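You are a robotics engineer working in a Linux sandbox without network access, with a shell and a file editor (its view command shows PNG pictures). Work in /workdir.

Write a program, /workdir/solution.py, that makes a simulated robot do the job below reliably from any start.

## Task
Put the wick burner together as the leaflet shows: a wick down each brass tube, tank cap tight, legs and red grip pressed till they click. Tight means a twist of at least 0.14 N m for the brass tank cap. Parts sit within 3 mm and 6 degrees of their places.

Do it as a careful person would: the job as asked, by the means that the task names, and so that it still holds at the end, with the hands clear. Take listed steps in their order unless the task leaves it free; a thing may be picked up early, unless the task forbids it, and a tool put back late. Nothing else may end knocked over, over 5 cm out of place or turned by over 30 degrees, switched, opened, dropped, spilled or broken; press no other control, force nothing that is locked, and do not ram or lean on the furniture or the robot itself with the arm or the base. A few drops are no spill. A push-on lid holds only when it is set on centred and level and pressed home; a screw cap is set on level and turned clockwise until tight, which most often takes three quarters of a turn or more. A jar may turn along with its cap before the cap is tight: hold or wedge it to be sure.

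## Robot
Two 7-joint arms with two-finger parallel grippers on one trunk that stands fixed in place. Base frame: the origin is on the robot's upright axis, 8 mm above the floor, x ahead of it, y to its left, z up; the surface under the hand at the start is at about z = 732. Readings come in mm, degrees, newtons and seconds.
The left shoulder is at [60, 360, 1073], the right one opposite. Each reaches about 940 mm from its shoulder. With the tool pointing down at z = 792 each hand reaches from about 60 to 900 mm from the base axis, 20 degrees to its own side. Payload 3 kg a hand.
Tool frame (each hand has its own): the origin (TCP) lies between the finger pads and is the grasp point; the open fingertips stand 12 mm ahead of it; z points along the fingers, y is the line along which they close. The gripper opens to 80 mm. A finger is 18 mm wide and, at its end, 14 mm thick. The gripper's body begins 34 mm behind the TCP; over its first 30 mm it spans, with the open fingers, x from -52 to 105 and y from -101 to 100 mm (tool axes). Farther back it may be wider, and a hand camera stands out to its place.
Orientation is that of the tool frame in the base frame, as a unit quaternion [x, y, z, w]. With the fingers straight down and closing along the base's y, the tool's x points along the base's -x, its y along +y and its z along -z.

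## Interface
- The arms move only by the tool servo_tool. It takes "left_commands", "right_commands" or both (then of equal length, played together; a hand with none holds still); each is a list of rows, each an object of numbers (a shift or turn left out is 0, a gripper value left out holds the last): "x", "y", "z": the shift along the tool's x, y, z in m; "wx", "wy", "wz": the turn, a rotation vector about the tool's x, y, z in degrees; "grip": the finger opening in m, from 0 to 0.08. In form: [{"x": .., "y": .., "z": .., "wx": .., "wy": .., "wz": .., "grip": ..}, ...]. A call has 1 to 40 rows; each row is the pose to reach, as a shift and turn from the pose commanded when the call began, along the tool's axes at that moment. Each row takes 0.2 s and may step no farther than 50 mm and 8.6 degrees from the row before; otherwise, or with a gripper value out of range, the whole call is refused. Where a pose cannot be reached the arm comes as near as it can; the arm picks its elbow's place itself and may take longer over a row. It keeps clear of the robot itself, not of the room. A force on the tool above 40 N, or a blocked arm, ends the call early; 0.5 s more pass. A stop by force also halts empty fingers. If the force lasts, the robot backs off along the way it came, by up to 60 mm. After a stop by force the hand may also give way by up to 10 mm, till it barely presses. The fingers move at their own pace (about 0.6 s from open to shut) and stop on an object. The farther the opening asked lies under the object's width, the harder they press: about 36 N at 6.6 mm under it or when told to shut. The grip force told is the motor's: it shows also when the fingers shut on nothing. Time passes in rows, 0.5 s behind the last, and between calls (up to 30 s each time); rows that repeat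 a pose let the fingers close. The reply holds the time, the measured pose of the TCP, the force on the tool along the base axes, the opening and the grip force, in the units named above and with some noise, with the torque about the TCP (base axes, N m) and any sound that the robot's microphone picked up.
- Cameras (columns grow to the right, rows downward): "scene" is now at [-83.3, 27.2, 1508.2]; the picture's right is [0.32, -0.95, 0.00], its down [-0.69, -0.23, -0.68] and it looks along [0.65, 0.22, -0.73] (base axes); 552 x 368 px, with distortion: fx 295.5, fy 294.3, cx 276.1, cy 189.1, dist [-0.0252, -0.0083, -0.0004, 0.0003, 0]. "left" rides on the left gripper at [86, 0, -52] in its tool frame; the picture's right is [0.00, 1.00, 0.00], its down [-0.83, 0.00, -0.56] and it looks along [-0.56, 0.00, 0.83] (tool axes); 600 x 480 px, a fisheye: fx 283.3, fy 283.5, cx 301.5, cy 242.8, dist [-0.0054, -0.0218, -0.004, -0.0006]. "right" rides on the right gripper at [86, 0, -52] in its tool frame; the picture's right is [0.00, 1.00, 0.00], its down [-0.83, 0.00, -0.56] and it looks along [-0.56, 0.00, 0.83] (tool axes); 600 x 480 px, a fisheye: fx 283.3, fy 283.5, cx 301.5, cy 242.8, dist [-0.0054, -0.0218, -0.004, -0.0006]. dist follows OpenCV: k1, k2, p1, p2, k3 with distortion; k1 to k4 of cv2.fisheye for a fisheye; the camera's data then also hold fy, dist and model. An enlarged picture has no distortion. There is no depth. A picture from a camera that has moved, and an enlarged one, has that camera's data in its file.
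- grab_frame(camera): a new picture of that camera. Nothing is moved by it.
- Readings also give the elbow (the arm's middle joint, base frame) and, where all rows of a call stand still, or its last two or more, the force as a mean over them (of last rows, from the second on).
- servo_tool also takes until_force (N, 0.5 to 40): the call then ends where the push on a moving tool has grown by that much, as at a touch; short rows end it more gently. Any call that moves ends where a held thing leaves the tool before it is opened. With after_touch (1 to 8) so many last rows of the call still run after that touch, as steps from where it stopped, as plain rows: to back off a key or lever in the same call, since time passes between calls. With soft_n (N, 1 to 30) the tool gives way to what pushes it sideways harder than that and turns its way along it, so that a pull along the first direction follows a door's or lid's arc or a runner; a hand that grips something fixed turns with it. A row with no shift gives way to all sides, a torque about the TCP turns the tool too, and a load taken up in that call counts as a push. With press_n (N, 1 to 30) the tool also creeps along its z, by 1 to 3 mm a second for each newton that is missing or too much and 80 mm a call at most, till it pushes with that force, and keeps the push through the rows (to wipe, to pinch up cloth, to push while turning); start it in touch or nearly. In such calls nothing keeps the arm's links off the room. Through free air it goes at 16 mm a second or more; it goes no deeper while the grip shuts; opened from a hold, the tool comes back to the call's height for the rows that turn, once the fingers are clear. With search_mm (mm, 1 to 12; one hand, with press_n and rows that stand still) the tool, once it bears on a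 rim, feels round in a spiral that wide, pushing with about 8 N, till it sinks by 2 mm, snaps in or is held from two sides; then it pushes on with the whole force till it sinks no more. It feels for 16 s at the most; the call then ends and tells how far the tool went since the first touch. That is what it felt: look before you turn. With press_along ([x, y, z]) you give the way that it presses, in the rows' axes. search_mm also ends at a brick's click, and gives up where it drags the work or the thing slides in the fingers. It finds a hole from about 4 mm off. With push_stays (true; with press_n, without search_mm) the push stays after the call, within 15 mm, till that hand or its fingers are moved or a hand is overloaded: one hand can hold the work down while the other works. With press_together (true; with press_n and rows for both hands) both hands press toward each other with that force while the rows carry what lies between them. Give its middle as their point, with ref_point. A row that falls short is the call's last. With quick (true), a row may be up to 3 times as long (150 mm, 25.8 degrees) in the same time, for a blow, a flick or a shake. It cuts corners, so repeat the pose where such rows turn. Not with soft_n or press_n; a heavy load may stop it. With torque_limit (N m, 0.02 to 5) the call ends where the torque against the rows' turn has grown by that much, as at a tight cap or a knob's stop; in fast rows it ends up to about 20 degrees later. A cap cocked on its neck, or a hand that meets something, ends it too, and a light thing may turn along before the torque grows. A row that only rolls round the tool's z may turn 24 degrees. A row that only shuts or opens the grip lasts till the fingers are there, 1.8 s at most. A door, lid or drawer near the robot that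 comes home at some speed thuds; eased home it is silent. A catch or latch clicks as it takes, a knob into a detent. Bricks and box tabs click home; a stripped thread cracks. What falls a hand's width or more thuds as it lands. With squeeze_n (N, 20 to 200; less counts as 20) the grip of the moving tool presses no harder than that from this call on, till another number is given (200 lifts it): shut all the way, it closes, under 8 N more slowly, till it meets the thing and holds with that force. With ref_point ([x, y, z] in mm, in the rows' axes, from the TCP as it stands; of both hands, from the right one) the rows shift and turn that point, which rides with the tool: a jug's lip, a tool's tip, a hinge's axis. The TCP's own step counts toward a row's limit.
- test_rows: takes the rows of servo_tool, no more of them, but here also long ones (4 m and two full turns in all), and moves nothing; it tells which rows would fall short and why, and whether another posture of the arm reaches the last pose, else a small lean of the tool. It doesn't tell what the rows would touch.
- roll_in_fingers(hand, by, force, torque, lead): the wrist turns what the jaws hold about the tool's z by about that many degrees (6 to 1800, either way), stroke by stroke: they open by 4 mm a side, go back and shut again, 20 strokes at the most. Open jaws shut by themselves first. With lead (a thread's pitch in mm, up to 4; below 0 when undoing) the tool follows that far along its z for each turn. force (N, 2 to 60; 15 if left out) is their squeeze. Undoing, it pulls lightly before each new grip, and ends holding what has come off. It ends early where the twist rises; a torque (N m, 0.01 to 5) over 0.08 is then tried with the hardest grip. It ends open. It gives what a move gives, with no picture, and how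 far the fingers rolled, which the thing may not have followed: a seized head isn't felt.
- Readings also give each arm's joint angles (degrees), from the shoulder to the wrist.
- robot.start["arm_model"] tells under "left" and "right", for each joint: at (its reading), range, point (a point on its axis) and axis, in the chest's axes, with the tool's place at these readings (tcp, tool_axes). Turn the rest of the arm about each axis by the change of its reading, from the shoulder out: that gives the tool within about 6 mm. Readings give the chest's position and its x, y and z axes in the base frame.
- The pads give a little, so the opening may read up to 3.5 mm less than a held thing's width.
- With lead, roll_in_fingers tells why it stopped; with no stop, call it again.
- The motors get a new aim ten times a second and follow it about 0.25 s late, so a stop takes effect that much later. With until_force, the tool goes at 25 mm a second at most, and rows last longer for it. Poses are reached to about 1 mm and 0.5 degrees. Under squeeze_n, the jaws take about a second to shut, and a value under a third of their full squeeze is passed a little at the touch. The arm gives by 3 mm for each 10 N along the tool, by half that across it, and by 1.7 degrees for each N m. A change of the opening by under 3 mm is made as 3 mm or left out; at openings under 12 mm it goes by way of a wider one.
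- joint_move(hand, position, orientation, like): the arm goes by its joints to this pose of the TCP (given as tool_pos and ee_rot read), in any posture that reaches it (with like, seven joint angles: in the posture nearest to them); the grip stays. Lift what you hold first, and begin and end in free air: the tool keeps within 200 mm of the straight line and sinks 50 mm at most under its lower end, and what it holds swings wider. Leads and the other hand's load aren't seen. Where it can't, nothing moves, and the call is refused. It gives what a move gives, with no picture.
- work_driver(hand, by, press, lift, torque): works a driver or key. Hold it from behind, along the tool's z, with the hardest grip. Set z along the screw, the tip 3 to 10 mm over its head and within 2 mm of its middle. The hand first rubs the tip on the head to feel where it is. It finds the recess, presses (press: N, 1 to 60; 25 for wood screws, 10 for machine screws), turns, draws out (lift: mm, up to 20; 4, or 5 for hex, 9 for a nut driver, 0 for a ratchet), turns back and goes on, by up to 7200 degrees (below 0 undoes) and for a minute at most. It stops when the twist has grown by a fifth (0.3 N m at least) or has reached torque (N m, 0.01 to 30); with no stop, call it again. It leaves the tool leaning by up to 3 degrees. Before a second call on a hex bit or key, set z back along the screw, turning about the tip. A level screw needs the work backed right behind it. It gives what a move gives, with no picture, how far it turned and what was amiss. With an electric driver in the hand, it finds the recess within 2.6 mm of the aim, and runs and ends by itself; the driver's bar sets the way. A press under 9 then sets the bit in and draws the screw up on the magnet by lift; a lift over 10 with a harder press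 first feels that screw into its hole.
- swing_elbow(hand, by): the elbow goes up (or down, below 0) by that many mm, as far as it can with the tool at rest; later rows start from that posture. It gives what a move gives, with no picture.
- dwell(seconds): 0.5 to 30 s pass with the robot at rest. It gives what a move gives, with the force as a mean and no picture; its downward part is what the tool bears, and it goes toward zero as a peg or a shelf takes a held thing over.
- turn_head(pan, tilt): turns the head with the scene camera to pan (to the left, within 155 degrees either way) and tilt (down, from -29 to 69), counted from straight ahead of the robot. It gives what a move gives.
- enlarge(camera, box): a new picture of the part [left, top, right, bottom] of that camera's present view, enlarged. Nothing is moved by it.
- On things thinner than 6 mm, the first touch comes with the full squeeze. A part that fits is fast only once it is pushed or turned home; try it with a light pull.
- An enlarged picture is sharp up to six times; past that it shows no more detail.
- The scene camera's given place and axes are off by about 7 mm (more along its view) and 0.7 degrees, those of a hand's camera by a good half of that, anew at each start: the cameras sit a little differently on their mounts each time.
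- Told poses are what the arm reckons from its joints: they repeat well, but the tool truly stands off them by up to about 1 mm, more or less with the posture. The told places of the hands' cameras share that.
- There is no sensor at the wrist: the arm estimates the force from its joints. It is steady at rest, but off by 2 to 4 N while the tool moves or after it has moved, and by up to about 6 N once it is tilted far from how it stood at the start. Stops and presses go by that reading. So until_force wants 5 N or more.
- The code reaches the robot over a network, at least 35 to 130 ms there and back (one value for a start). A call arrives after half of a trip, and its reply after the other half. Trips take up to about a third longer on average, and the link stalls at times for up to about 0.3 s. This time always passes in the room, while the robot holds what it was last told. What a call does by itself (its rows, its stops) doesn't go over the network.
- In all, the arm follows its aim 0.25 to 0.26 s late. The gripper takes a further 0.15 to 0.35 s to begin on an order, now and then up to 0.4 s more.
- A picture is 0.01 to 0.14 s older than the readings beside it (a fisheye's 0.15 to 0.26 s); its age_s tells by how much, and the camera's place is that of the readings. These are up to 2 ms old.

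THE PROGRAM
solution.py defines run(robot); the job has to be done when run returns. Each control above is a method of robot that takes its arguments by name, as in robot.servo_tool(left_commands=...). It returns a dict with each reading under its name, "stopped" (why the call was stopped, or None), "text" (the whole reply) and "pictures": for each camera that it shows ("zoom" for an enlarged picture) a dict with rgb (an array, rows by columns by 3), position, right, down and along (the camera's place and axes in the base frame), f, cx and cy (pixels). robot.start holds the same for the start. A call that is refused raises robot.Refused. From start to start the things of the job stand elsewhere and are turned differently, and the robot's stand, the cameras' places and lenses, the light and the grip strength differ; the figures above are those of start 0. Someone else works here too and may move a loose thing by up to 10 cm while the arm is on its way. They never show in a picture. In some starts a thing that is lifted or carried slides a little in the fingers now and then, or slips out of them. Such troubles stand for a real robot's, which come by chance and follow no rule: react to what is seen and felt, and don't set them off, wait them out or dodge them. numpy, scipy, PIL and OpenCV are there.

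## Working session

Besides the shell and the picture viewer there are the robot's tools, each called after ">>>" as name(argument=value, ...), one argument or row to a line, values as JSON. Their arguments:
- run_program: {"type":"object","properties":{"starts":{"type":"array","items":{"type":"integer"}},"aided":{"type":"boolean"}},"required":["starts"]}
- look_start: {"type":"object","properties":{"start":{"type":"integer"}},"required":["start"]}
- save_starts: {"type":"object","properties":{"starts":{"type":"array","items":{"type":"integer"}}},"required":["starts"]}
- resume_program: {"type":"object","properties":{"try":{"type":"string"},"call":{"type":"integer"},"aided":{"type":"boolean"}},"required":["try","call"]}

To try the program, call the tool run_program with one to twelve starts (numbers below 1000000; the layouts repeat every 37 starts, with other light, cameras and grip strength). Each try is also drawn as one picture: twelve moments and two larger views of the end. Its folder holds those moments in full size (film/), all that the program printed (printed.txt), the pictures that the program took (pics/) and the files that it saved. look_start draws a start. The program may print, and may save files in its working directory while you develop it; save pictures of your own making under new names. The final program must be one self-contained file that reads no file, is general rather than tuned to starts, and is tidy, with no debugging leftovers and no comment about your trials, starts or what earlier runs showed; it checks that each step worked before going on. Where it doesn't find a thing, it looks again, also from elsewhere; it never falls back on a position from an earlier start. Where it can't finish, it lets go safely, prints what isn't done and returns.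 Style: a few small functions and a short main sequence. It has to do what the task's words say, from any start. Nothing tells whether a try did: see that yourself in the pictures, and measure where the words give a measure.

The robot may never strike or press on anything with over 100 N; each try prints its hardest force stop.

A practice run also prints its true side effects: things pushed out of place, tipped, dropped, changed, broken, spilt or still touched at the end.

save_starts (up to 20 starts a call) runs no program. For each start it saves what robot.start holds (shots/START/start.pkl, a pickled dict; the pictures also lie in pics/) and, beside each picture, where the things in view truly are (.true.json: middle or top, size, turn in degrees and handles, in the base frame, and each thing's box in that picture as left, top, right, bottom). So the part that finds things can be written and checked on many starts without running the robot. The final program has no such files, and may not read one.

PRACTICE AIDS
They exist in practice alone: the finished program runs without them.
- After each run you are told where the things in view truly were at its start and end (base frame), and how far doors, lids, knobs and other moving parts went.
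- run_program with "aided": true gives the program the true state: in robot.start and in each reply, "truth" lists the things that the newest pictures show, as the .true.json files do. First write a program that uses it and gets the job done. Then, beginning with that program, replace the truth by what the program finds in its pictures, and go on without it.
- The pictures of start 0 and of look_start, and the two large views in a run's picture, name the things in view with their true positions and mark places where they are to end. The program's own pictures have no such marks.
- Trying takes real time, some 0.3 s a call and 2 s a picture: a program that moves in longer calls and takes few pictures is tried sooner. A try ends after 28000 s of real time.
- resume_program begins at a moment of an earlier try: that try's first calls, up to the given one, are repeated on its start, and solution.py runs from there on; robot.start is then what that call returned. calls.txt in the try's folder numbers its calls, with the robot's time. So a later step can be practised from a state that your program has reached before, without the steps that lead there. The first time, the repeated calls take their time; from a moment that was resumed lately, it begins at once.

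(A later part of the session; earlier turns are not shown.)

```bash
cd /workdir; ls; cat mk.sh; wc -l src/*; cat src/a_base.py src/b_vision.py
```

```text
M.pkl
M2.pkl
M3.pkl
R1.pkl
R2.pkl
S
__pycache__
cs.pkl
dv.py
e1.py
e2.py
e3.py
e4.py
ed.py
endv.py
g1.py
g10.py
g2.py
g3.py
g4.py
g5.py
g6.py
g7.py
g8.py
g9.py
geo.py
lay.py
lg.py
lint.py
mk.sh
mont.py
o1.txt
o2.txt
old
pics
runs
rv.py
sh.py
shots
show.py
solution.py
src
start0
t1.py
t10.py
t11.py
t12.py
t13.py
t14.py
t15.py
t16.py
t17.py
t18.py
t19.py
t2.py
t20.py
t21.py
t22.py
t23.py
t3.py
t30.py
t31.py
t32.py
t33.py
t34.py
t35.py
t4.py
t5.py
t6.py
t7.py
t8.py
t9.py
t9a.py
u.py
v
x0.py
x1.py
x2.py
x3.py
x4.py
#!/bin/bash
# mk.sh [final]
cd /workdir
if [ "$1" = final ]; then cat src/[a-f]_*.py | grep -vE '^\s*(log|show|checkpoint)\(' > solution.py; else cat src/[a-f]_*.py src/z_dev.py > solution.py; fi
python3 -m py_compile solution.py && wc -l solution.py
   98 src/a_base.py
  304 src/b_vision.py
  150 src/c_arm.py
   46 src/collect.py
  212 src/d_plan.py
  222 src/e_bench.py
  252 src/f_job.py
   56 src/z_dev.py
 1340 total
"""Assembles the wick burner with two arms, guided by the hand cameras.

Lengths are in mm and angles in degrees; a pose is a 4 x 4 matrix.
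"""
import itertools
from collections import namedtuple
from contextlib import suppress
from dataclasses import dataclass
from operator import itemgetter

import cv2
import numpy as np
from numpy.linalg import inv, norm
from scipy.sparse.csgraph import dijkstra
from scipy.spatial.transform import Rotation

UP = np.array([0.0, 0.0, 1.0])
CAMERA = np.array([86.0, 0.0, -52.0])
TIME_LIMIT = 3600
first = itemgetter(0)


class Failed(Exception):
    """A step did not work out."""


class OutOfReach(Failed):
    """An arm could not follow."""


class Hopeless(Exception):
    """There is no point in trying again."""


# ---------------------------------------------------------------- geometry

def pose(position=(0, 0, 0), turn=(0, 0, 0)):
    result = np.eye(4)
    result[:3, :3] = cv2.Rodrigues(np.radians(turn, dtype=float))[0]
    result[:3, 3] = position
    return result


def spin(angle):
    return pose(turn=(0, 0, angle))


def raised(frame, height):
    return pose(height * UP) @ frame


def turn_of(frame):
    return Rotation.from_matrix(frame[:3, :3]).as_rotvec(degrees=True)


def apply(frame, points):
    return np.asarray(points) @ frame[:3, :3].T + frame[:3, 3]


def polar(radius, angle, height=0.0):
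    angle = np.radians(angle)
    return np.stack(np.broadcast_arrays(radius * np.cos(angle), radius * np.sin(angle), height), -1)


def bearing(vector):
    return np.degrees(np.arctan2(vector[1], vector[0]))


def unit(vectors):
    return vectors / (norm(vectors, axis=-1, keepdims=True) + 1e-9)


def lean(frame):
    return np.degrees(np.arccos(np.clip(frame[2, 2], -1, 1)))


def swung(frame, axis, position):
    """The frame at a new position, with its z swung onto the axis the shortest way."""
    normal = np.cross(frame[:3, 2], axis)
    angle = np.degrees(np.arctan2(norm(normal), frame[:3, 2] @ axis))
    return pose(position, angle * unit(normal)) @ pose(turn=turn_of(frame))


def between(start, end, share):
    change = inv(start) @ end
    return start @ pose(share * change[:3, 3], share * turn_of(change))


def hand_pose(position, heading, tilt):
    """Fingers down, the camera facing along the heading; a tilt above 0 lifts the camera."""
    return pose(position, (0, 0, heading)) @ pose(turn=(0, 180 + tilt, 0))


def camera_pose(picture):
    axes = np.transpose([picture["right"], picture["down"], picture["along"]])
    return pose(picture["position"], turn_of(axes))


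# ------------------------------------------------------------------ shapes

class Shape:
    """Turned profiles [(radius, height), ...] about upright axes, and straight edges."""

    def __init__(self, *profiles, lines=()):
        self.profiles, self.lines = profiles, lines
        self.bands = np.array([[*at[:2], *a, *b] for at, profile in profiles
                               for a, b in zip(profile, profile[1:])]).reshape(-1, 6)
        edges = [circle_edge(at, *corner) for at, profile in profiles for corner in sharp_corners(profile) if corner[0]]
        self.edges = np.vstack(edges + [line_edge(*ends) for ends in lines])
        self.radius = norm(self.edges[:, :2], axis=1).max()
        self.height = self.edges[:, 2].max()
        self.middle, self.size = UP * self.height / 2, np.hypot(self.radius, self.height / 2)
        self.round = not lines and not self.bands[:, :2].any()

    def joined(self, other, position=0 * UP):
        moved = [(position[:2] + at[:2], np.add(profile, [0, position[2]])) for at, profile in other.profiles]
        return Shape(*self.profiles, *moved)

    def skin(self, count):
        """Points spread evenly over the surface."""
        x, y, r0, z0, r1, z1 = self.bands.T
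        area = np.cumsum((r0 + r1) * np.hypot(r1 - r0, z1 - z0))
        share, band = np.modf(np.interp((np.arange(count) + 0.5) / count, np.r_[0, area] / area[-1], range(len(area) + 1)))
        x, y, r0, z0, r1, z1 = self.bands[band.astype(int)].T
        points = polar(r0 + share * (r1 - r0), 137.508 * np.arange(count), z0 + share * (z1 - z0)) + np.c_[x, y, 0 * x]
        return np.vstack([points, *[np.linspace(*ends, count // 100) for ends in self.lines]])

    def flanks(self, eye):
        """The lines along which the sight from the eye grazes the outer walls."""
        for x, y, r0, z0, r1, z1 in self.bands[self.bands[:, 5] - self.bands[:, 3] > 3]:
            sight = eye - [x, y, 0]
            cosine = (r0 + (r1 - r0) * (eye[2] - z0) / (z1 - z0)) / norm(sight[:2])
            for side in (-1, 1) if abs(cosine) < 0.8 else ():
                angle = bearing(sight) + side * np.degrees(np.arccos(cosine))
                yield line_edge(polar(r0, angle, z0) + [x, y, 0], polar(r1, angle, z1) + [x, y, 0])

    def hides(self, frame, points, eye):
        points = apply(inv(frame), points)[:, None, None]
        ray = unit(apply(inv(frame), eye) - points) + 1e-9
        r0, z0, r1, z1 = self.bands.T[2:, :, None]
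        offset = points[..., :2] - self.bands[:, None, :2]
        nearest = -(offset * ray[..., :2]).sum(-1) / (ray[..., :2] ** 2).sum(-1)
        runs = np.concatenate(np.broadcast_arrays(-1e9, 0.6, nearest, 1e9), -1)
        share = np.clip((points[..., 2] + runs * ray[..., 2] - z0) / (z1 - z0 + 1e-6), 0, 1)
        runs = (z0 + share * (z1 - z0) - points[..., 2]) / ray[..., 2]
        outside = (norm(offset + runs[..., None] * ray[..., :2], axis=-1) - r0 - share * (r1 - r0)) * (runs > 0.5)
        return ((outside.max(-1) > 0.05) & (outside.min(-1) < -0.05)).any(-1)

    def outline(self, frame, eye):
        """Points and directions of the edges that show from the eye."""
        edges = np.vstack([self.edges, *self.flanks(apply(inv(frame), eye))])
        points = apply(frame, edges[:, :3])
        shown = ~self.hides(frame, points, eye)
        return points[shown], edges[shown, 3:] @ frame[:3, :3].T


def sharp_corners(profile):
    runs = unit(np.diff(profile, axis=0))
    return np.array(profile)[np.r_[True, (runs[1:] * runs[:-1]).sum(1) < 0.9, True]]


def circle_edge(at, radius, height):
    angles = np.linspace(0, 360, int(8 * np.sqrt(radius)), endpoint=False)
    return np.hstack([polar(radius, angles, height) + [*at[:2], 0], polar(1, angles + 90)])


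def line_edge(start, end):
    points = np.linspace(start, end, int(2 * np.sqrt(norm(np.subtract(end, start)))) + 2)[1:-1]
    return np.hstack([points, np.tile(unit(np.subtract(end, start)), (len(points), 1))])


def tube(inner, outer, height):
    return AXIS, [(inner, 0), (outer, 0), (outer, height), (inner, height), (inner, 0.1)]


def sleeve(inner, wall):
    bead = wall + 1.15
    return Shape((AXIS, [(inner, 0.8), (bead, 0.8), (wall, 3.3), (wall, 60.1), (bead, 62.6), (inner, 62.6), (inner, 0.9)]))


def pad_edges(opening):
    """The edges of the finger pads that face the hand's camera."""
    edges = [[(8.8, 9.45, -5), (8.8, 9.45, 6)], [(8.8, 14.3, -5), (8.8, 14.3, 6)], [(6, 0, 11.56), (6, 9, 11.56)],
             [(8.8, 0, -5.75), (8.8, 8, -5.75)], [(-8.8, 0, -5.75), (-8.8, 8, -5.75)], [(-8.8, 0, -5.75), (-8.8, 0, 0.7)],
             [(-8.8, 0, -5.75), (-2.3, 0, -5.75)], [(8.8, 0, -5.75), (2.3, 0, -5.75)]]
    return Shape(lines=[(np.array(ends) + [0, opening / 2, 0]) * [1, side, 1] for ends in edges for side in (-1, 1)])


def hand_boxes(opening):
    """Corners (low, high) of boxes round the fingers, the body, the wrist and, last two, the camera."""
    fingers = [[(-6, 0, 7), (6, 14, 11)], [(-8.5, 0, -6), (8.5, 14.5, 7)], [(-10, 5, -11), (10, 17, -6)],
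               [(-10, 5, -17), (10, 21, -11)], [(-11, 9, -35), (11, 27, -17)]]
    fingers = np.array(fingers) + [0, opening / 2, 0]
    body = [[(-23, -103, -115), (23, 103, -34)], [(-53, -17, -84), (-23, 17, -36)], [(-46, -46, -260), (46, 46, -105)],
            [(20, -14, -100), (75, 14, -65)], [(72, -14, -86), (106, 14, -44)]]
    return np.sort(np.vstack([fingers, fingers * [1, -1, 1], body]), axis=1)


def box_points(boxes, spacing):
    points = []
    for low, high in boxes:
        lattice = np.array(list(itertools.product(*[np.linspace(a, b, int((b - a) / spacing) + 2) for a, b in zip(low, high)])))
        points.append(lattice[((lattice == low) | (lattice == high)).any(1)])
    return np.vstack(points)


AXIS = (0, 0)
TUBES = polar(43, 22.5 + 45 * np.arange(8), 48)
SOCKETS = polar(101, np.array([90, 210, 330]), 49)
NECK, LEVER, LEVER_PIN = polar(101, 30, 48), polar(78, 270, 52), polar(101, 270, 54)
TANK = Shape(
    (AXIS, [(122, 0), (122, 42), (117.5, 47), (0, 47)]),
    (AXIS, [(35.5, 78.5), (34.2, 80), (25.5, 80), (25.5, 84), (22, 88), (0, 88)]),
    (AXIS, [(73.2, 79.2), (63.8, 80), (63.8, 85), (61, 85), (61, 80), (53.1, 80), (53.1, 85), (50.2, 85), (50.2, 76)]),
    (NECK, [(11.5, 47), (11.5, 60), (8.5, 60), (0, 60)]),
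    (LEVER_PIN, [(3.5, 53.5), (3.5, 63.5), (2.2, 65.5), (0, 65.5)]),
    *[(at, [(7, 47), (7, 80), (5.7, 80), (4.2, 77.5)]) for at in TUBES],
    *[(at, [(9.3, 47), (9.3, 65.5), (6.6, 65.5), (5.2, 62.5)]) for at in SOCKETS])
TANK_RIM = Shape((AXIS, [(122, 0), (122, 42), (117.5, 47), (90, 47)]))
WICK = Shape((AXIS, [(0, 0), (2.9, 0), (3.75, 2.5), (3.75, 47.5), (2.9, 50), (0, 50)]))
WICK_HOLDER = Shape((AXIS, [(8, 0), (8, 18), (5.2, 18), (4, 16)]))
LEG = Shape((AXIS, [(0, 0), (3.5, 0), (4.7, 3), (4.7, 19), (7, 19), (7, 126), (5.6, 127.5), (3.1, 127.5), (3.1, 135),
                    (1.2, 139.5), (0, 139.5)]))
LEG_HOLDER = Shape((AXIS, [(10.5, -8), (10.5, 20), (7, 20)]))
GRIP = Shape((AXIS, [(0, 12), (4, 0), (10, 0), (10, 12), (10.3, 12.1), (10.3, 19), (7, 24), (0, 24)]))
CAP = Shape((AXIS, [(0, 0), (15.5, 0), (15.6, 14.5), (14, 16), (0, 16)]))
SPREADER = Shape((AXIS, [(0, 0), (22, 0), (25.5, 8), (31, 8), (31, 9.5), (6.6, 11.5), (8, 25), (6, 27), (0, 27)]))
SMALL_SLEEVE, LARGE_SLEEVE = sleeve(26.7, 28.4), sleeve(54.5, 56.2)
JACKET = Shape(tube(65.5, 68.5, 88))
PAN_RING = Shape(
    tube(76, 93.6, 6), *[(polar(101, angle), tube(4.7, 10.5, 6)[1]) for angle in (90, 210, 330)],
    lines=[apply(spin(angle), [(40, y, 24), (90, y, 24)]) for angle in (30, 150, 270) for y in (-2.5, 2.5)])


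# ------------------------------------------------------------------ vision

DIRECTIONS = 12


def edge_distances(rgb):
    """For each edge direction, every pixel's distance from the nearest edge running that way."""
    image = cv2.GaussianBlur(np.sqrt(rgb.astype(np.float32) + 6), (0, 0), 1.1)
    slope = 200 * (cv2.Sobel(image, -1, 1, 0) + 1j * cv2.Sobel(image, -1, 0, 1))
    slope = np.sqrt((slope ** 2).sum(2))
    grain = np.median(abs(slope))
    edges = cv2.Canny(slope.real.astype(np.int16), slope.imag.astype(np.int16), 2.5 * grain, 4 * grain, L2gradient=True) > 0
    across = np.angle(slope) * DIRECTIONS / np.pi
    masks = [edges & (abs((across - k) % DIRECTIONS - DIRECTIONS / 2) < 1.3) for k in range(DIRECTIONS)]
    return np.stack([cv2.distanceTransform(np.uint8(~mask), cv2.DIST_L2, 3) for mask in masks])


class View:
    """A picture without distortion, its camera's pose, and the hand that shows in it."""

    def __init__(self, picture, camera, tool=None, opening=80):
        self.rgb, self.f, self.eye = picture["rgb"], picture["f"], camera[:3, 3]
        self.matrix = np.array([[self.f, 0, picture["cx"]], [0, self.f, picture["cy"]], [0, 0, 1]]) @ inv(camera)[:3]
        self.size = np.array(self.rgb.shape[1::-1])
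        self.tool, self.opening = tool, opening
        self.distances, self.white = edge_distances(self.rgb), np.percentile(self.rgb, 85, axis=(0, 1)) + 3

    def align(self, shape, frame):
        """Shifts the camera so that the shape shows just where the frame says."""
        self.matrix = self.matrix @ fit([self], shape, frame, [1.5, 1.5, 0.8, 0, 0, 0.3]) @ inv(frame)

    def project(self, points):
        image = apply(self.matrix, points)
        return image[..., :2] / np.maximum(image[..., 2:], 1)

    def pixels(self, points):
        pixels = np.clip(self.project(points) + 0.5, 0, self.size - 1).astype(np.int32)
        return pixels[..., 1], pixels[..., 0]

    def coloured(self, colour):
        """Pixels whose red / green, blue / green and brightness, relative to the table's, lie in a range."""
        image = cv2.blur(self.rgb.astype(np.float32), (3, 3)) + 3
        red, green, blue = np.moveaxis(image / self.white, 2, 0)
        tint = np.dstack([red / green, blue / green, green])
        return ((tint > colour[0]) & (tint < colour[1])).all(2)

    def shows(self, points, others):
        pixels = self.project(points)
        shown = ((pixels > 2) & (pixels < self.size - 3)).all(1)
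        if self.tool is not None:
            eye = apply(inv(self.tool), self.eye)
            runs = (hand_boxes(self.opening)[:-2, None] - eye) / (apply(inv(self.tool), points) - eye + 1e-9)[:, None]
            enter, leave = runs.min(2).max(-1), runs.max(2).min(-1)
            shown &= ~((enter < leave) & (enter > 0) & (enter < 1)).any(0)
        for shape, frame in others:
            shown[shown] = ~shape.hides(frame, points[shown], self.eye)
        return shown


class Outline:
    """The edges of a shape as they should show in some views."""

    def __init__(self, views, shape, frame, others=(), count=240):
        self.parts, self.total, self.shown, self.extent = [], 0, 0, 0
        for view in views:
            points, along = shape.outline(frame, view.eye)
            shown = np.flatnonzero(view.shows(points, others))
            self.total += np.clip(len(shown), min(len(points) / 2, count), count)
            shown = np.random.default_rng(0).permutation(shown)[:count]
            self.shown += len(shown)
            points, along = points[shown], along[shown]
            angles = bearing((view.project(points + 0.1 * along) - view.project(points)).T)
            directions = np.rint(angles * DIRECTIONS / 180).astype(int) % DIRECTIONS
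            self.parts.append((view, points, directions, view.f / apply(view.matrix, points)[:, 2]))
            breadth = np.hypot(shape.radius, norm(np.cross(frame[:3, 2], unit(frame[:3, 3] - view.eye))) * shape.height / 2)
            self.extent += breadth / shape.size / len(views)

    def support(self, slack=0.2, move=lambda points: points):
        """The share of the (moved) points that lie on an edge of their own direction."""
        total = 0
        for view, points, directions, scale in self.parts:
            distance = np.minimum(view.distances[(directions, *view.pixels(move(points)))], 1e3)
            total += (1 / (1 + (distance / (1 + slack * scale)) ** 2)).sum(-1)
        return total / self.total

    def evidence(self, *how):
        """The support beyond that of chance, which counts for less when the shape is seen end on."""
        return (self.support(*how) - 0.25) * np.sqrt(self.extent)


def agreement(views, shape, frame, others=()):
    return Outline(views, shape, frame, others).support()


def overrun(views, shape, frame):
    """How well a slender, lying shape agrees when shifted along itself, as it does on any long edge."""
    shifts = (-0.6, 0.6) if shape.radius < 7.5 and abs(frame[2, 2]) < 0.7 else ()
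    return max([agreement(views, shape, frame @ pose(share * shape.height * UP)) for share in shifts], default=0)


def belies(view, shape, frame, others, least):
    """Whether a good part of the shape should show in the view, but too little of that does."""
    outline = Outline([view], shape, frame, others)
    return outline.shown >= 25 and outline.support(0.6) * outline.total < least * outline.shown


def fit(views, shape, frame, spread, others=(), about=None):
    """The pose near the frame that agrees best with the pictures; spread is the doubt along x, y, z and about them."""
    random, spread = np.random.default_rng(0), np.array(spread, float)
    about = pose(apply(frame, shape.middle)) if about is None else about
    mean, scatter = np.zeros(6), np.eye(6)
    for step in range(14):
        pivot = about @ pose(*np.split(mean * spread, 2))
        found = pivot @ inv(about) @ frame
        if step % 3 == 0:
            outline, origin, centre = Outline(views, shape, found, others), mean, pivot[:3, 3]
        trials = mean + random.standard_normal((1200 if step < 2 else 250, 6)) @ scatter.T
        shift, turn = np.split(((trials - origin) * spread).reshape(-1, 2, 3) @ about[:3, :3].T, 2, axis=1)
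        merit = outline.support(max(0.15, 0.25 * spread[:3].max() * 0.7 ** step),
                                lambda points: points + shift + np.cross(np.radians(turn), points - centre))
        best = trials[np.argsort(0.003 * (trials ** 2).sum(1) - merit)[:24]]
        mean = best[:1 + step].mean(0)
        scatter = np.linalg.cholesky((best - mean).T @ (best - mean) / 20 + 0.03 * scatter @ scatter.T)
    return swung(frame, found[:3, 2], found[:3, 3]) if shape.round else found


def best_fit(views, shape, frames, spread, others=()):
    """(agreement, pose) of the best among the fits from several first guesses."""
    found = [fit(views, shape, frame, spread, others) for frame in frames]
    return max([(agreement(views, shape, frame, others), frame) for frame in found], key=first, default=(0, None))


def refit(views, shape, frame, narrow, wide, others, about=None):
    """The fit within the narrow spread, unless the one within the wide spread is clearly better."""
    near, far = (fit(views, shape, frame, spread, others, about) for spread in (narrow, wide))
    near_score, far_score = (Outline(views, shape, found, others).support(0.6) for found in (near, far))
    return far if far_score > max(0.55, near_score + 0.08) else near


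def candidates(views, shape, colour, rests, centre, reach, count):
    """Poses within reach of the centre where the shape may be, best first."""
    masks = [view.coloured(colour) for view in views]
    skin = shape.skin(20)
    step = np.clip(shape.radius / 8, 2, 4)
    tile = np.mgrid[-40:40:step, -40:40:step, 0:1].reshape(3, -1).T
    tiles = [offset for offset in np.mgrid[-640:641:80, -640:641:80, 0:1].reshape(3, -1).T if norm(offset) < reach + 30]
    found = []
    for offset in tiles:
        for rest in rests:
            frame = pose(offset + [*centre[:2], 0]) @ rest
            tinted = np.mean([mask[view.pixels(apply(frame, skin) + tile[:, None])] for view, mask in zip(views, masks)], (0, 2))
            shifts = tile[tinted > 0.4]
            if len(shifts):
                merit = Outline(views, shape, frame, count=80).evidence(step / 4, lambda points: points + shifts[:, None])
                merit += 0.4 * np.minimum(tinted[tinted > 0.4], 0.8)
                found += [(merit[k], pose(shifts[k]) @ frame) for k in np.argsort(-merit)[:3 * count]]
            elif tinted.max() < 0.15:
                break
    chosen = []
    for _, frame in sorted(found, key=first, reverse=True):
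        ends = [0 * UP, shape.height * UP]
        if len(chosen) == count:
            break
        if all(abs(apply(frame, ends) - apply(other, ends)).max() > 8 for other in chosen):
            chosen.append(frame)
    return chosen
```

```bash
cd /workdir; cat src/c_arm.py src/d_plan.py
```

```text
# -------------------------------------------------------------------- arms

UPPER_ARM, FOREARM, FOREARM_CRANK = 326.5, 392.5, np.radians(12)
PLAIN_POSTURE = np.array([-27, -30, 0, 148, 0, 62, -27])


class Arm:
    """One arm with its hand camera. Rows count from the commanded pose, so that is tracked as the aim."""

    def __init__(self, robot, name):
        self.robot, self.name = robot, name
        self.side = 1 if name == "left" else -1
        self.chest, self.model = pose(robot.start["chest position"]), robot.start["arm_model"][name]
        self.shoulder = apply(self.chest, self.model["point"][0])
        self.home = self.posed(PLAIN_POSTURE)
        self.sounds, self.free_moves, self.refused, self.white = "", 3, [], np.ones(3)
        self.part = self.hold = self.width = None
        self.read(robot.start)
        self.aim = self.tool
        self.lens = robot.start["pictures"][name]
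        self.mount = self.told_mount = inv(self.tool) @ camera_pose(self.lens)

    def read(self, reply):
        turn = Rotation.from_quat(reply[self.name + "_ee_rot"]).as_rotvec(degrees=True)
        self.tool = pose(reply[self.name + "_tool_pos"], turn)
        self.opening, self.squeeze = reply[self.name + "_opening"], reply[self.name + "_gripper_force"]
        self.time, self.joints = reply["time"], np.array(reply[self.name + "_joint angles"])
        self.twisted = abs(self.joints[2]) > 30 or abs(self.joints[4]) > 140
        self.sounds += str(reply.get("heard") or "")
        return reply.get("stopped")

    def posed(self, joints):
        """The tool's pose at these joint angles."""
        frame = self.chest
        for angle, point, axis in zip(joints - self.model["at"], np.array(self.model["point"]), np.array(self.model["axis"])):
            frame = frame @ pose(point, angle * axis) @ pose(-point)
        return frame @ pose(self.model["tcp"], turn_of(np.transpose(self.model["tool_axes"])))

    def row(self, target, share=1):
        change = inv(self.aim) @ target
        values = share * np.r_[change[:3, 3] / 1000, turn_of(change)]
        return dict(zip(("x", "y", "z", "wx", "wy", "wz"), values.tolist()))

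    def move(self, target, step=45, grip=None, wait=1, **options):
        """Goes straight to the target; returns why it stopped early, if it did."""
        change = inv(self.aim) @ target
        count = min(40 - wait, int(max(norm(change[:3, 3]) / step, norm(turn_of(change)) / 8)) + 1)
        rows = [self.row(target, min(1, (k + 1) / count)) for k in range(count + wait)]
        if grip is not None:
            rows[0]["grip"] = min(grip, 80) / 1000
        reply = self.robot.servo_tool(**{self.name + "_commands": rows}, **options)
        stopped = self.read(reply)
        error = inv(target) @ self.tool
        astray = norm(error[:3, 3]) > 3 or norm(turn_of(error)) > 3
        self.free_moves = 0 if stopped or astray or "press_n" in options else self.free_moves + 1
        trust = 1 / np.clip(self.free_moves, 1, 4)
        self.aim = target @ pose(trust * error[:3, 3], trust * turn_of(error))
        if astray and "out of reach" in reply["text"]:
            raise OutOfReach(f"the {self.name} arm falls short")
        return stopped

    def go(self, target, **options):
        stopped = self.move(target, **options)
        if stopped:
            raise Failed(stopped)

    def shut(self):
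        """Closes the fingers gently, and then as hard as they can."""
        for squeeze in (20, 200):
            self.move(self.aim, grip=0, wait=3, squeeze_n=squeeze)

    def take_posture(self, joints, halvings=2):
        """Goes to these joint angles, in shorter stages if there is no way in one."""
        tool = self.posed(joints)
        tool[2, 3] = max(tool[2, 3], self.home[2, 3])
        try:
            self.read(self.robot.joint_move(hand=self.name, position=tool[:3, 3].tolist(), like=joints.tolist(),
                                            orientation=Rotation.from_matrix(tool[:3, :3]).as_quat().tolist()))
            self.aim, self.free_moves = self.tool, 0
        except self.robot.Refused:
            for stage in ((self.joints + joints) / 2, joints) if halvings else ():
                self.take_posture(stage, halvings - 1)

    def press(self, force, **options):
        self.move(self.aim, wait=14, press_n=force, press_along=(-self.aim[2, :3]).tolist(), **options)

    def strain(self, tools):
        """For tool poses, with the elbow up: the reach to spare, the last joint's angle, and how far the wrist is from flipping."""
        axes, fingers = tools[..., :3, :3], tools[..., :3, 2]
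        flange = tools[..., :3, 3] - 207 * fingers - self.shoulder
        forearm = unit(flange * [1, 1, 0]) - UP / 2
        for _ in range(2):
            wrist = flange - 88 * unit(np.cross(fingers, np.cross(forearm, fingers)))
            reach, heading = norm(wrist, axis=-1), bearing(wrist.T)
            slope = np.arccos(np.clip((FOREARM ** 2 + reach ** 2 - UPPER_ARM ** 2) / (2 * FOREARM * reach), -1, 1))
            slope += FOREARM_CRANK - np.arcsin(wrist[..., 2] / reach)
            forearm = polar(1, heading, -np.tan(np.minimum(slope, 1.1)))
        swivel = (self.side * bearing(-np.einsum("...ji,...j->i...", axes, forearm)) + 225) % 360 - 225
        under, aside = polar(-np.sin(slope), heading, -np.cos(slope)), polar(0.8, heading + 90)
        return UPPER_ARM + FOREARM - reach, swivel, (fingers * under).sum(-1) + abs((fingers * aside).sum(-1))

    def way(self, start, target, clearance, load):
        """Poses leading up and across to above the target, with the hand and its load above the clearance."""
        headings = [self.side * self.strain(frame)[1] + bearing(frame[:3, 3] - self.shoulder) for frame in (start, target)]
        way = [start, target]
        if abs(headings[1] - headings[0]) > 130 or min(map(lean, way)) < 142 and norm(turn_of(inv(start) @ target)) > 20:
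            middle = ((start + target)[:3, 3] / 2 - self.shoulder)[:2]
            way.insert(1, hand_pose([*(self.shoulder[:2] + middle * min(1, 680 / norm(middle))), clearance + 100], np.mean(headings), 0))
        points = np.vstack([box_points(hand_boxes(80), 999), load])
        hang = max(-(points @ between(a, b, share)[2, :3]).min() for a, b in zip(way, way[1:]) for share in np.linspace(0, 1, 7))
        return [raised(frame, max(0, clearance + hang - frame[2, 3])) for frame in way]

    def can_follow(self, targets):
        reply = self.robot.test_rows(**{self.name + "_commands": [self.row(target) for target in targets]})
        return not reply.get(self.name + " hand would fall short")

    def zoom(self, point, radius):
        sight = apply(inv(self.tool @ self.mount), point)
        focal = self.lens["f"]
        centre = [self.lens["cx"], self.lens["cy"]] + focal * unit(sight[:2]) * np.arccos(unit(sight)[2])
        half = np.clip(focal * np.arctan(radius / norm(sight)), 48, 220)
        size = np.array(self.lens["rgb"].shape[1::-1])
        centre = np.clip(centre, half, size - half)
        box = np.r_[centre - half, centre + half].astype(int).tolist()
        return self.robot.enlarge(camera=self.name, box=box)["pictures"]["zoom"]

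    def look(self, point, radius):
        """A view of the place; one that shows too little of the table takes its white from earlier ones."""
        picture = self.zoom(point, radius)
        self.tool = camera_pose(picture) @ inv(self.told_mount)
        view = View(picture, self.tool @ self.mount, self.tool, self.opening)
        self.white = max(self.white, view.white, key=min)
        if min(view.white / self.white) < 0.55:
            view.white = 0.8 * self.white
        return view

    def calibrate(self):
        """Finds how the camera really sits on the hand, from the edges of the finger pads."""
        pads = pad_edges(80)
        guesses = [raised(inv(self.told_mount), depth) for depth in (-10, -5, 0, 5, 10)]
        for heading in (0, 40, -40):
            self.go(self.home @ spin(heading), grip=80, wait=4)
            views = [View(self.zoom(apply(self.tool, [0, y, 3]), 24), np.eye(4)) for y in (-47, 47)]
            score, tool = best_fit(views, pads, guesses, [3, 3, 3, 0.3, 0.3, 0.3])
            if score > 0.7:
                self.mount = inv(fit(views, pads, tool, [0.4] * 6))
                return
        raise Failed(f"the {self.name} camera does not show the fingers")


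# ------------------------------------------------------------------- parts

ANY, RED, BRASS = ((0, 0, 0), (9, 9, 9)), ((1.8, 0.6, 0), (9, 1.3, 2)), ((1, 0, 0), (1.7, 0.63, 2))
BLUE, SOOTY = ((0, 1.12, 0), (0.85, 3, 2)), ((0.95, 0.8, 0), (1.24, 1.1, 0.55))
GREY, STEEL = ((0.92, 0.88, 0), (1.12, 1.12, 0.62)), ((0.92, 0.7, 0.25), (1.25, 1.1, 2))
WHITE = (0.9, 0.75, 0.42), (1.15, 1.15, 2)
BROWN, BLUISH = ((1.18, 0.6, 0.15), (1.55, 0.87, 0.65)), ((0, 1.05, 0), (0.93, 3, 2))
BOARD, TANK_TOP, HEAD_TOP, GAP = 10, 47, 82, 9
BITES = np.array([(0, 0, 8), (4.5, 0, 8.6), (-4.5, 0, 8.6)])
Grasp = namedtuple("Grasp", "tool width weakness")


def across(width, *heights, radius=0):
    """Holds for fingers that close across a part's axis, or on what stands at that radius from it."""
    return [Grasp(pose((0, -radius, height), UP * heading), width, 0) for height in heights for heading in (0, 180)[:1 + bool(radius)]]


def lengthwise(shape):
    return [Grasp(pose(shape.middle, (roll, 0, 0)), shape.height, 0) for roll in (90, -90)]


@dataclass(eq=False)
class Kind:
    name: str
    shape: Shape
    colour: tuple
    places: list      # of its foot, in the tank's axes
    entry: float      # how far above its place it begins to engage
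    holds: list
    spare_holds: list
    drop: float = 0   # how far above its place it is let go
    fastening: str = ""
    holder: Shape = None
    reversible: bool = False
    likeness: float = 0.53  # the agreement with the pictures from which it counts as found

    def grasps(self, thorough):
        """Tool poses in the part's axes: the usual ones, or all."""
        holds, tilts = (self.holds + self.spare_holds, range(-180, 180, 5)) if thorough else (self.holds, range(-50, 91, 10))
        return [Grasp(hold.tool @ hand_pose(0 * UP, 0, tilt) @ pose(-bite), hold.width, 6 * (rank >= len(self.holds)) + abs(bite[0]))
                for rank, hold in enumerate(holds) for tilt in tilts for bite in BITES[:1 + 2 * thorough]]

    def symmetries(self, frame):
        """The turns that leave a part at this frame looking the same."""
        flip = pose(self.shape.height * UP, (180, 0, 0))
        ends = [np.eye(4), flip] if self.reversible and lean(frame) > 45 else [np.eye(4)]
        return np.array([end @ spin(turn) for end in ends for turn in range(0, 360, 10 if self.shape.round else 120)])


LEAFLET = [
    Kind("wick", WICK, WHITE, TUBES, 32, across(7, 36), across(7, 45) + lengthwise(WICK),
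         drop=13, holder=WICK_HOLDER, reversible=True, likeness=0.65),
    Kind("tank cap", CAP, BRASS, [NECK], 12, across(31, 11), across(31, 14, 5), drop=6, fastening="thread"),
    Kind("red grip", GRIP, RED, [LEVER_PIN], 12, across(20, 14), across(20, 7, 18) + lengthwise(GRIP), fastening="click"),
    Kind("small sleeve", SMALL_SLEEVE, SOOTY, [80 * UP], 6, across(59, 48), across(3, 54, radius=28), reversible=True),
    Kind("flame spreader", SPREADER, GREY, [137 * UP], 6, across(15, 19), across(15, 24) + across(62, 9)),
    Kind("large sleeve", LARGE_SLEEVE, SOOTY, [80 * UP], 5, across(3, 53, radius=55.9), across(3, 57, radius=55.9), reversible=True),
    Kind("jacket", JACKET, BLUE, [80 * UP], 5, across(3, 76, radius=67), across(3, 80, radius=67), reversible=True),
    Kind("leg", LEG, STEEL, SOCKETS, 19, across(14, 110), across(14, 122, 70), fastening="click", holder=LEG_HOLDER),
    Kind("pan ring", PAN_RING, GREY, [176.4 * UP], 11, across(50, 14, radius=65), [])]


@dataclass(eq=False)
class Thing:
    shape: Shape
    frame: np.ndarray
    kind: Kind = None
    sure: bool = True
    fast: bool = False

    @property
    def middle(self):
        return apply(self.frame, self.shape.middle)


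@dataclass(eq=False)
class Seat:
    """A place for a part: on the burner, in a holder or, with no entry, on a bare surface."""
    base: Thing
    offset: np.ndarray
    entry: float = 0
    drop: float = 0

    @property
    def frame(self):
        return self.base.frame @ self.offset


def resting(shape, tilt, direction, floor):
    frame = spin(direction) @ pose(turn=(0, tilt, 0)) @ pose(-shape.middle)
    return raised(frame, floor - apply(frame, shape.edges[:, :3])[:, 2].min())


# ---------------------------------------------------------------- planning

NEVER = 1000


class Relief:
    """A map of the heights on the table, widened by several margins."""
    MARGINS = (0, 2, 4, 10, 20)

    def __init__(self, floor, boards, things):
        skins = [apply(thing.frame, thing.shape.skin(int(8 * thing.shape.radius * (thing.shape.radius + thing.shape.height))))
                 for thing in things]
        points = np.vstack([boards, *skins])
        self.boards, self.heights = boards, np.full((600, 1100), floor, np.float32)
        np.maximum.at(self.heights, self.cells(points), points[:, 2].astype(np.float32))
        discs = [cv2.getStructuringElement(cv2.MORPH_ELLIPSE, (margin + 1, margin + 1)) for margin in self.MARGINS]
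        self.layers = np.dstack([cv2.dilate(self.heights, disc) + margin - 1.5 for disc, margin in zip(discs, self.MARGINS)])

    @staticmethod
    def cells(points):
        return np.clip(points[..., 0] / 2, 0, 599).astype(int), np.clip(points[..., 1] / 2 + 550, 0, 1099).astype(int)

    def cost(self, points, weights):
        """For each set of points: the sum of the weights of the margins that it enters."""
        return (self.layers[self.cells(points)] > points[..., 2:]).any(-2) @ weights

    def clearings(self, radius):
        """The most open points on the boards that have a bare surface of this radius round them."""
        uneven = cv2.morphologyEx(self.heights, cv2.MORPH_GRADIENT, cv2.getStructuringElement(cv2.MORPH_ELLIPSE, (int(radius),) * 2))
        points = self.boards[uneven[self.cells(self.boards)] < 2]
        crowding = cv2.GaussianBlur(uneven, (0, 0), 15)
        for _ in range(4):
            if len(points):
                point = points[crowding[self.cells(points)].argmin()]
                points = points[norm(points - point, axis=1) > 70]
                yield np.r_[point[:2], self.heights[self.cells(point)]]


def room_costs(relief, kind, frame, tools, opening):
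    """How cramped each tool pose is, and how badly its camera sees the part."""
    def carried(points, among):
        return points @ tools[among, :3, :3].transpose(0, 2, 1) + tools[among, None, :3, 3]

    eye, target = carried(CAMERA[None], slice(None)), apply(frame, min(kind.shape.height, 36) * UP)
    sight = target + np.linspace(0, 1, 30)[:, None] * (eye - target)
    sight = np.where(norm((sight - target)[..., :2], axis=-1, keepdims=True) > kind.shape.radius + 6, sight, eye)
    costs = relief.cost(sight, [5.0, 0, 1, 0, 0])
    fingers, body = np.split(hand_boxes(opening), [10])
    for boxes, spacing, weights in ((body, 99, [NEVER, 0, 0, 0, 0]), (fingers, 6, [NEVER, 8, 3, 0.5, 0]), (body, 13, [NEVER, 50, 30, 4, 1])):
        for batch in np.array_split(np.flatnonzero(costs < NEVER), len(tools) // 500 + 1):
            costs[batch] += relief.cost(carried(box_points(boxes, spacing), batch), weights)
    return costs


def arm_costs(arm, tools, height):
    """How awkward each tool pose is for the arm, also when lifted to the height."""
    lifted = tools.copy()
    lifted[:, 2, 3] = height
    (spare, swivel, ease), (lifted_spare, _, lifted_ease) = arm.strain(tools), arm.strain(lifted)
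    spare, ease = np.minimum(spare, lifted_spare + 5), np.minimum(ease, lifted_ease)
    costs = 80 / np.maximum(spare, 1) + (swivel / 70) ** 2 + 60 * np.maximum(0, 0.25 - ease)
    costs += 20 * (1 + tools[:, 2, 2]) + 200 * tools[:, 2, 1] ** 2
    barred = (spare < 6) | (swivel < -185) | (swivel > 95) | (ease < -0.25)
    for refused in arm.refused:
        barred |= (abs(tools - refused) < [0.2, 0.2, 0.2, 15]).all((1, 2))
    return costs + NEVER * barred


def grasp_costs(relief, arms, kind, grasps, frame, height):
    """For each arm and grasp on a part at the frame: the least cost, and the part's turn that gives it."""
    turns = kind.symmetries(frame)
    tools = frame @ turns @ np.array([grasp.tool for grasp in grasps])[:, None]
    widths = np.array([[grasp.width] for grasp in grasps])
    table = np.full((len(arms), *tools.shape[:2]), float(NEVER))
    upright = (abs(tools[..., 2, 1]) < 0.2) & (tools[..., 2, 2] < 0.01) & (tools[..., 2, 0] > -0.9)
    table[:, upright] = [arm_costs(arm, tools[upright], height) for arm in arms]
    for width in np.unique(widths):
        usable = (table.min(0) < NEVER) & (widths == width)
        table[:, usable] += room_costs(relief, kind, frame, tools[usable], width + GAP)
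    return table.min(2) + [grasp.weakness / 2 for grasp in grasps], turns[table.argmin(2)]


@dataclass
class Move:
    """One arm takes a part, turned by the first of its symmetries, to a seat, turned by the second."""
    arm: Arm
    part: Thing
    seat: Seat
    grasp: Grasp
    turns: list

    def tools(self):
        return [spot.frame @ turn @ self.grasp.tool for spot, turn in zip((self.part, self.seat), self.turns)]


def moves(relief, arms, grasps, parts, stops, seats, height, limit):
    """The first move of the easiest way to a seat, by way of stops if need be; planned anew while the arm declines it.

    With several parts to choose from, the hardest seat is filled first.
    """
    kind, spots = parts[0].kind, parts + stops + seats
    costs, turns, stale = {}, {}, spots
    for _ in range(30):
        for spot in stale:
            frame = spot.frame if spot in parts else raised(spot.frame, spot.drop)
            costs[spot], turns[spot] = grasp_costs(relief, arms, kind, grasps, frame, height)
        hops = np.array([[(costs[start] + costs[end]).min() + 10 for end in spots] for start in spots])
        hops[:, :len(parts)] = hops[-len(seats):] = np.inf
        totals, following = dijkstra(hops.T, indices=[spots.index(seat) for seat in seats], return_predecessors=True)
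        totals = totals[:, :len(parts)]
        goal = (totals.sum(1) * (totals.min(1) < NEVER)).argmax() if len(parts) > 1 else totals.argmin()
        if totals[goal].min() > limit:
            return
        stale = parts[totals[goal].argmin()], spots[following[goal, totals[goal].argmin()]]
        arm, grasp = np.unravel_index(sum(costs[spot] for spot in stale).argmin(), (len(arms), len(grasps)))
        log('plan', kind.name, 'cost %.0f' % totals[goal].min(), 'hop %.0f+%.0f' % tuple(costs[spot][arm, grasp] for spot in stale), arms[arm].name, 'w%.0f weak%.0f' % grasps[grasp][1:], 'tilts', [int(round(np.degrees(np.arcsin((spot.frame @ turns[spot][arm, grasp] @ grasps[grasp].tool)[2, 0].clip(-1, 1))))) for spot in stale], 'stop %s lean %.0f' % (stale[1].offset[:3, 3].round(), lean(stale[1].frame)) if stale[1] in stops else '')
        yield Move(arms[arm], *stale, grasps[grasp], [turns[spot][arm, grasp] for spot in stale])
```

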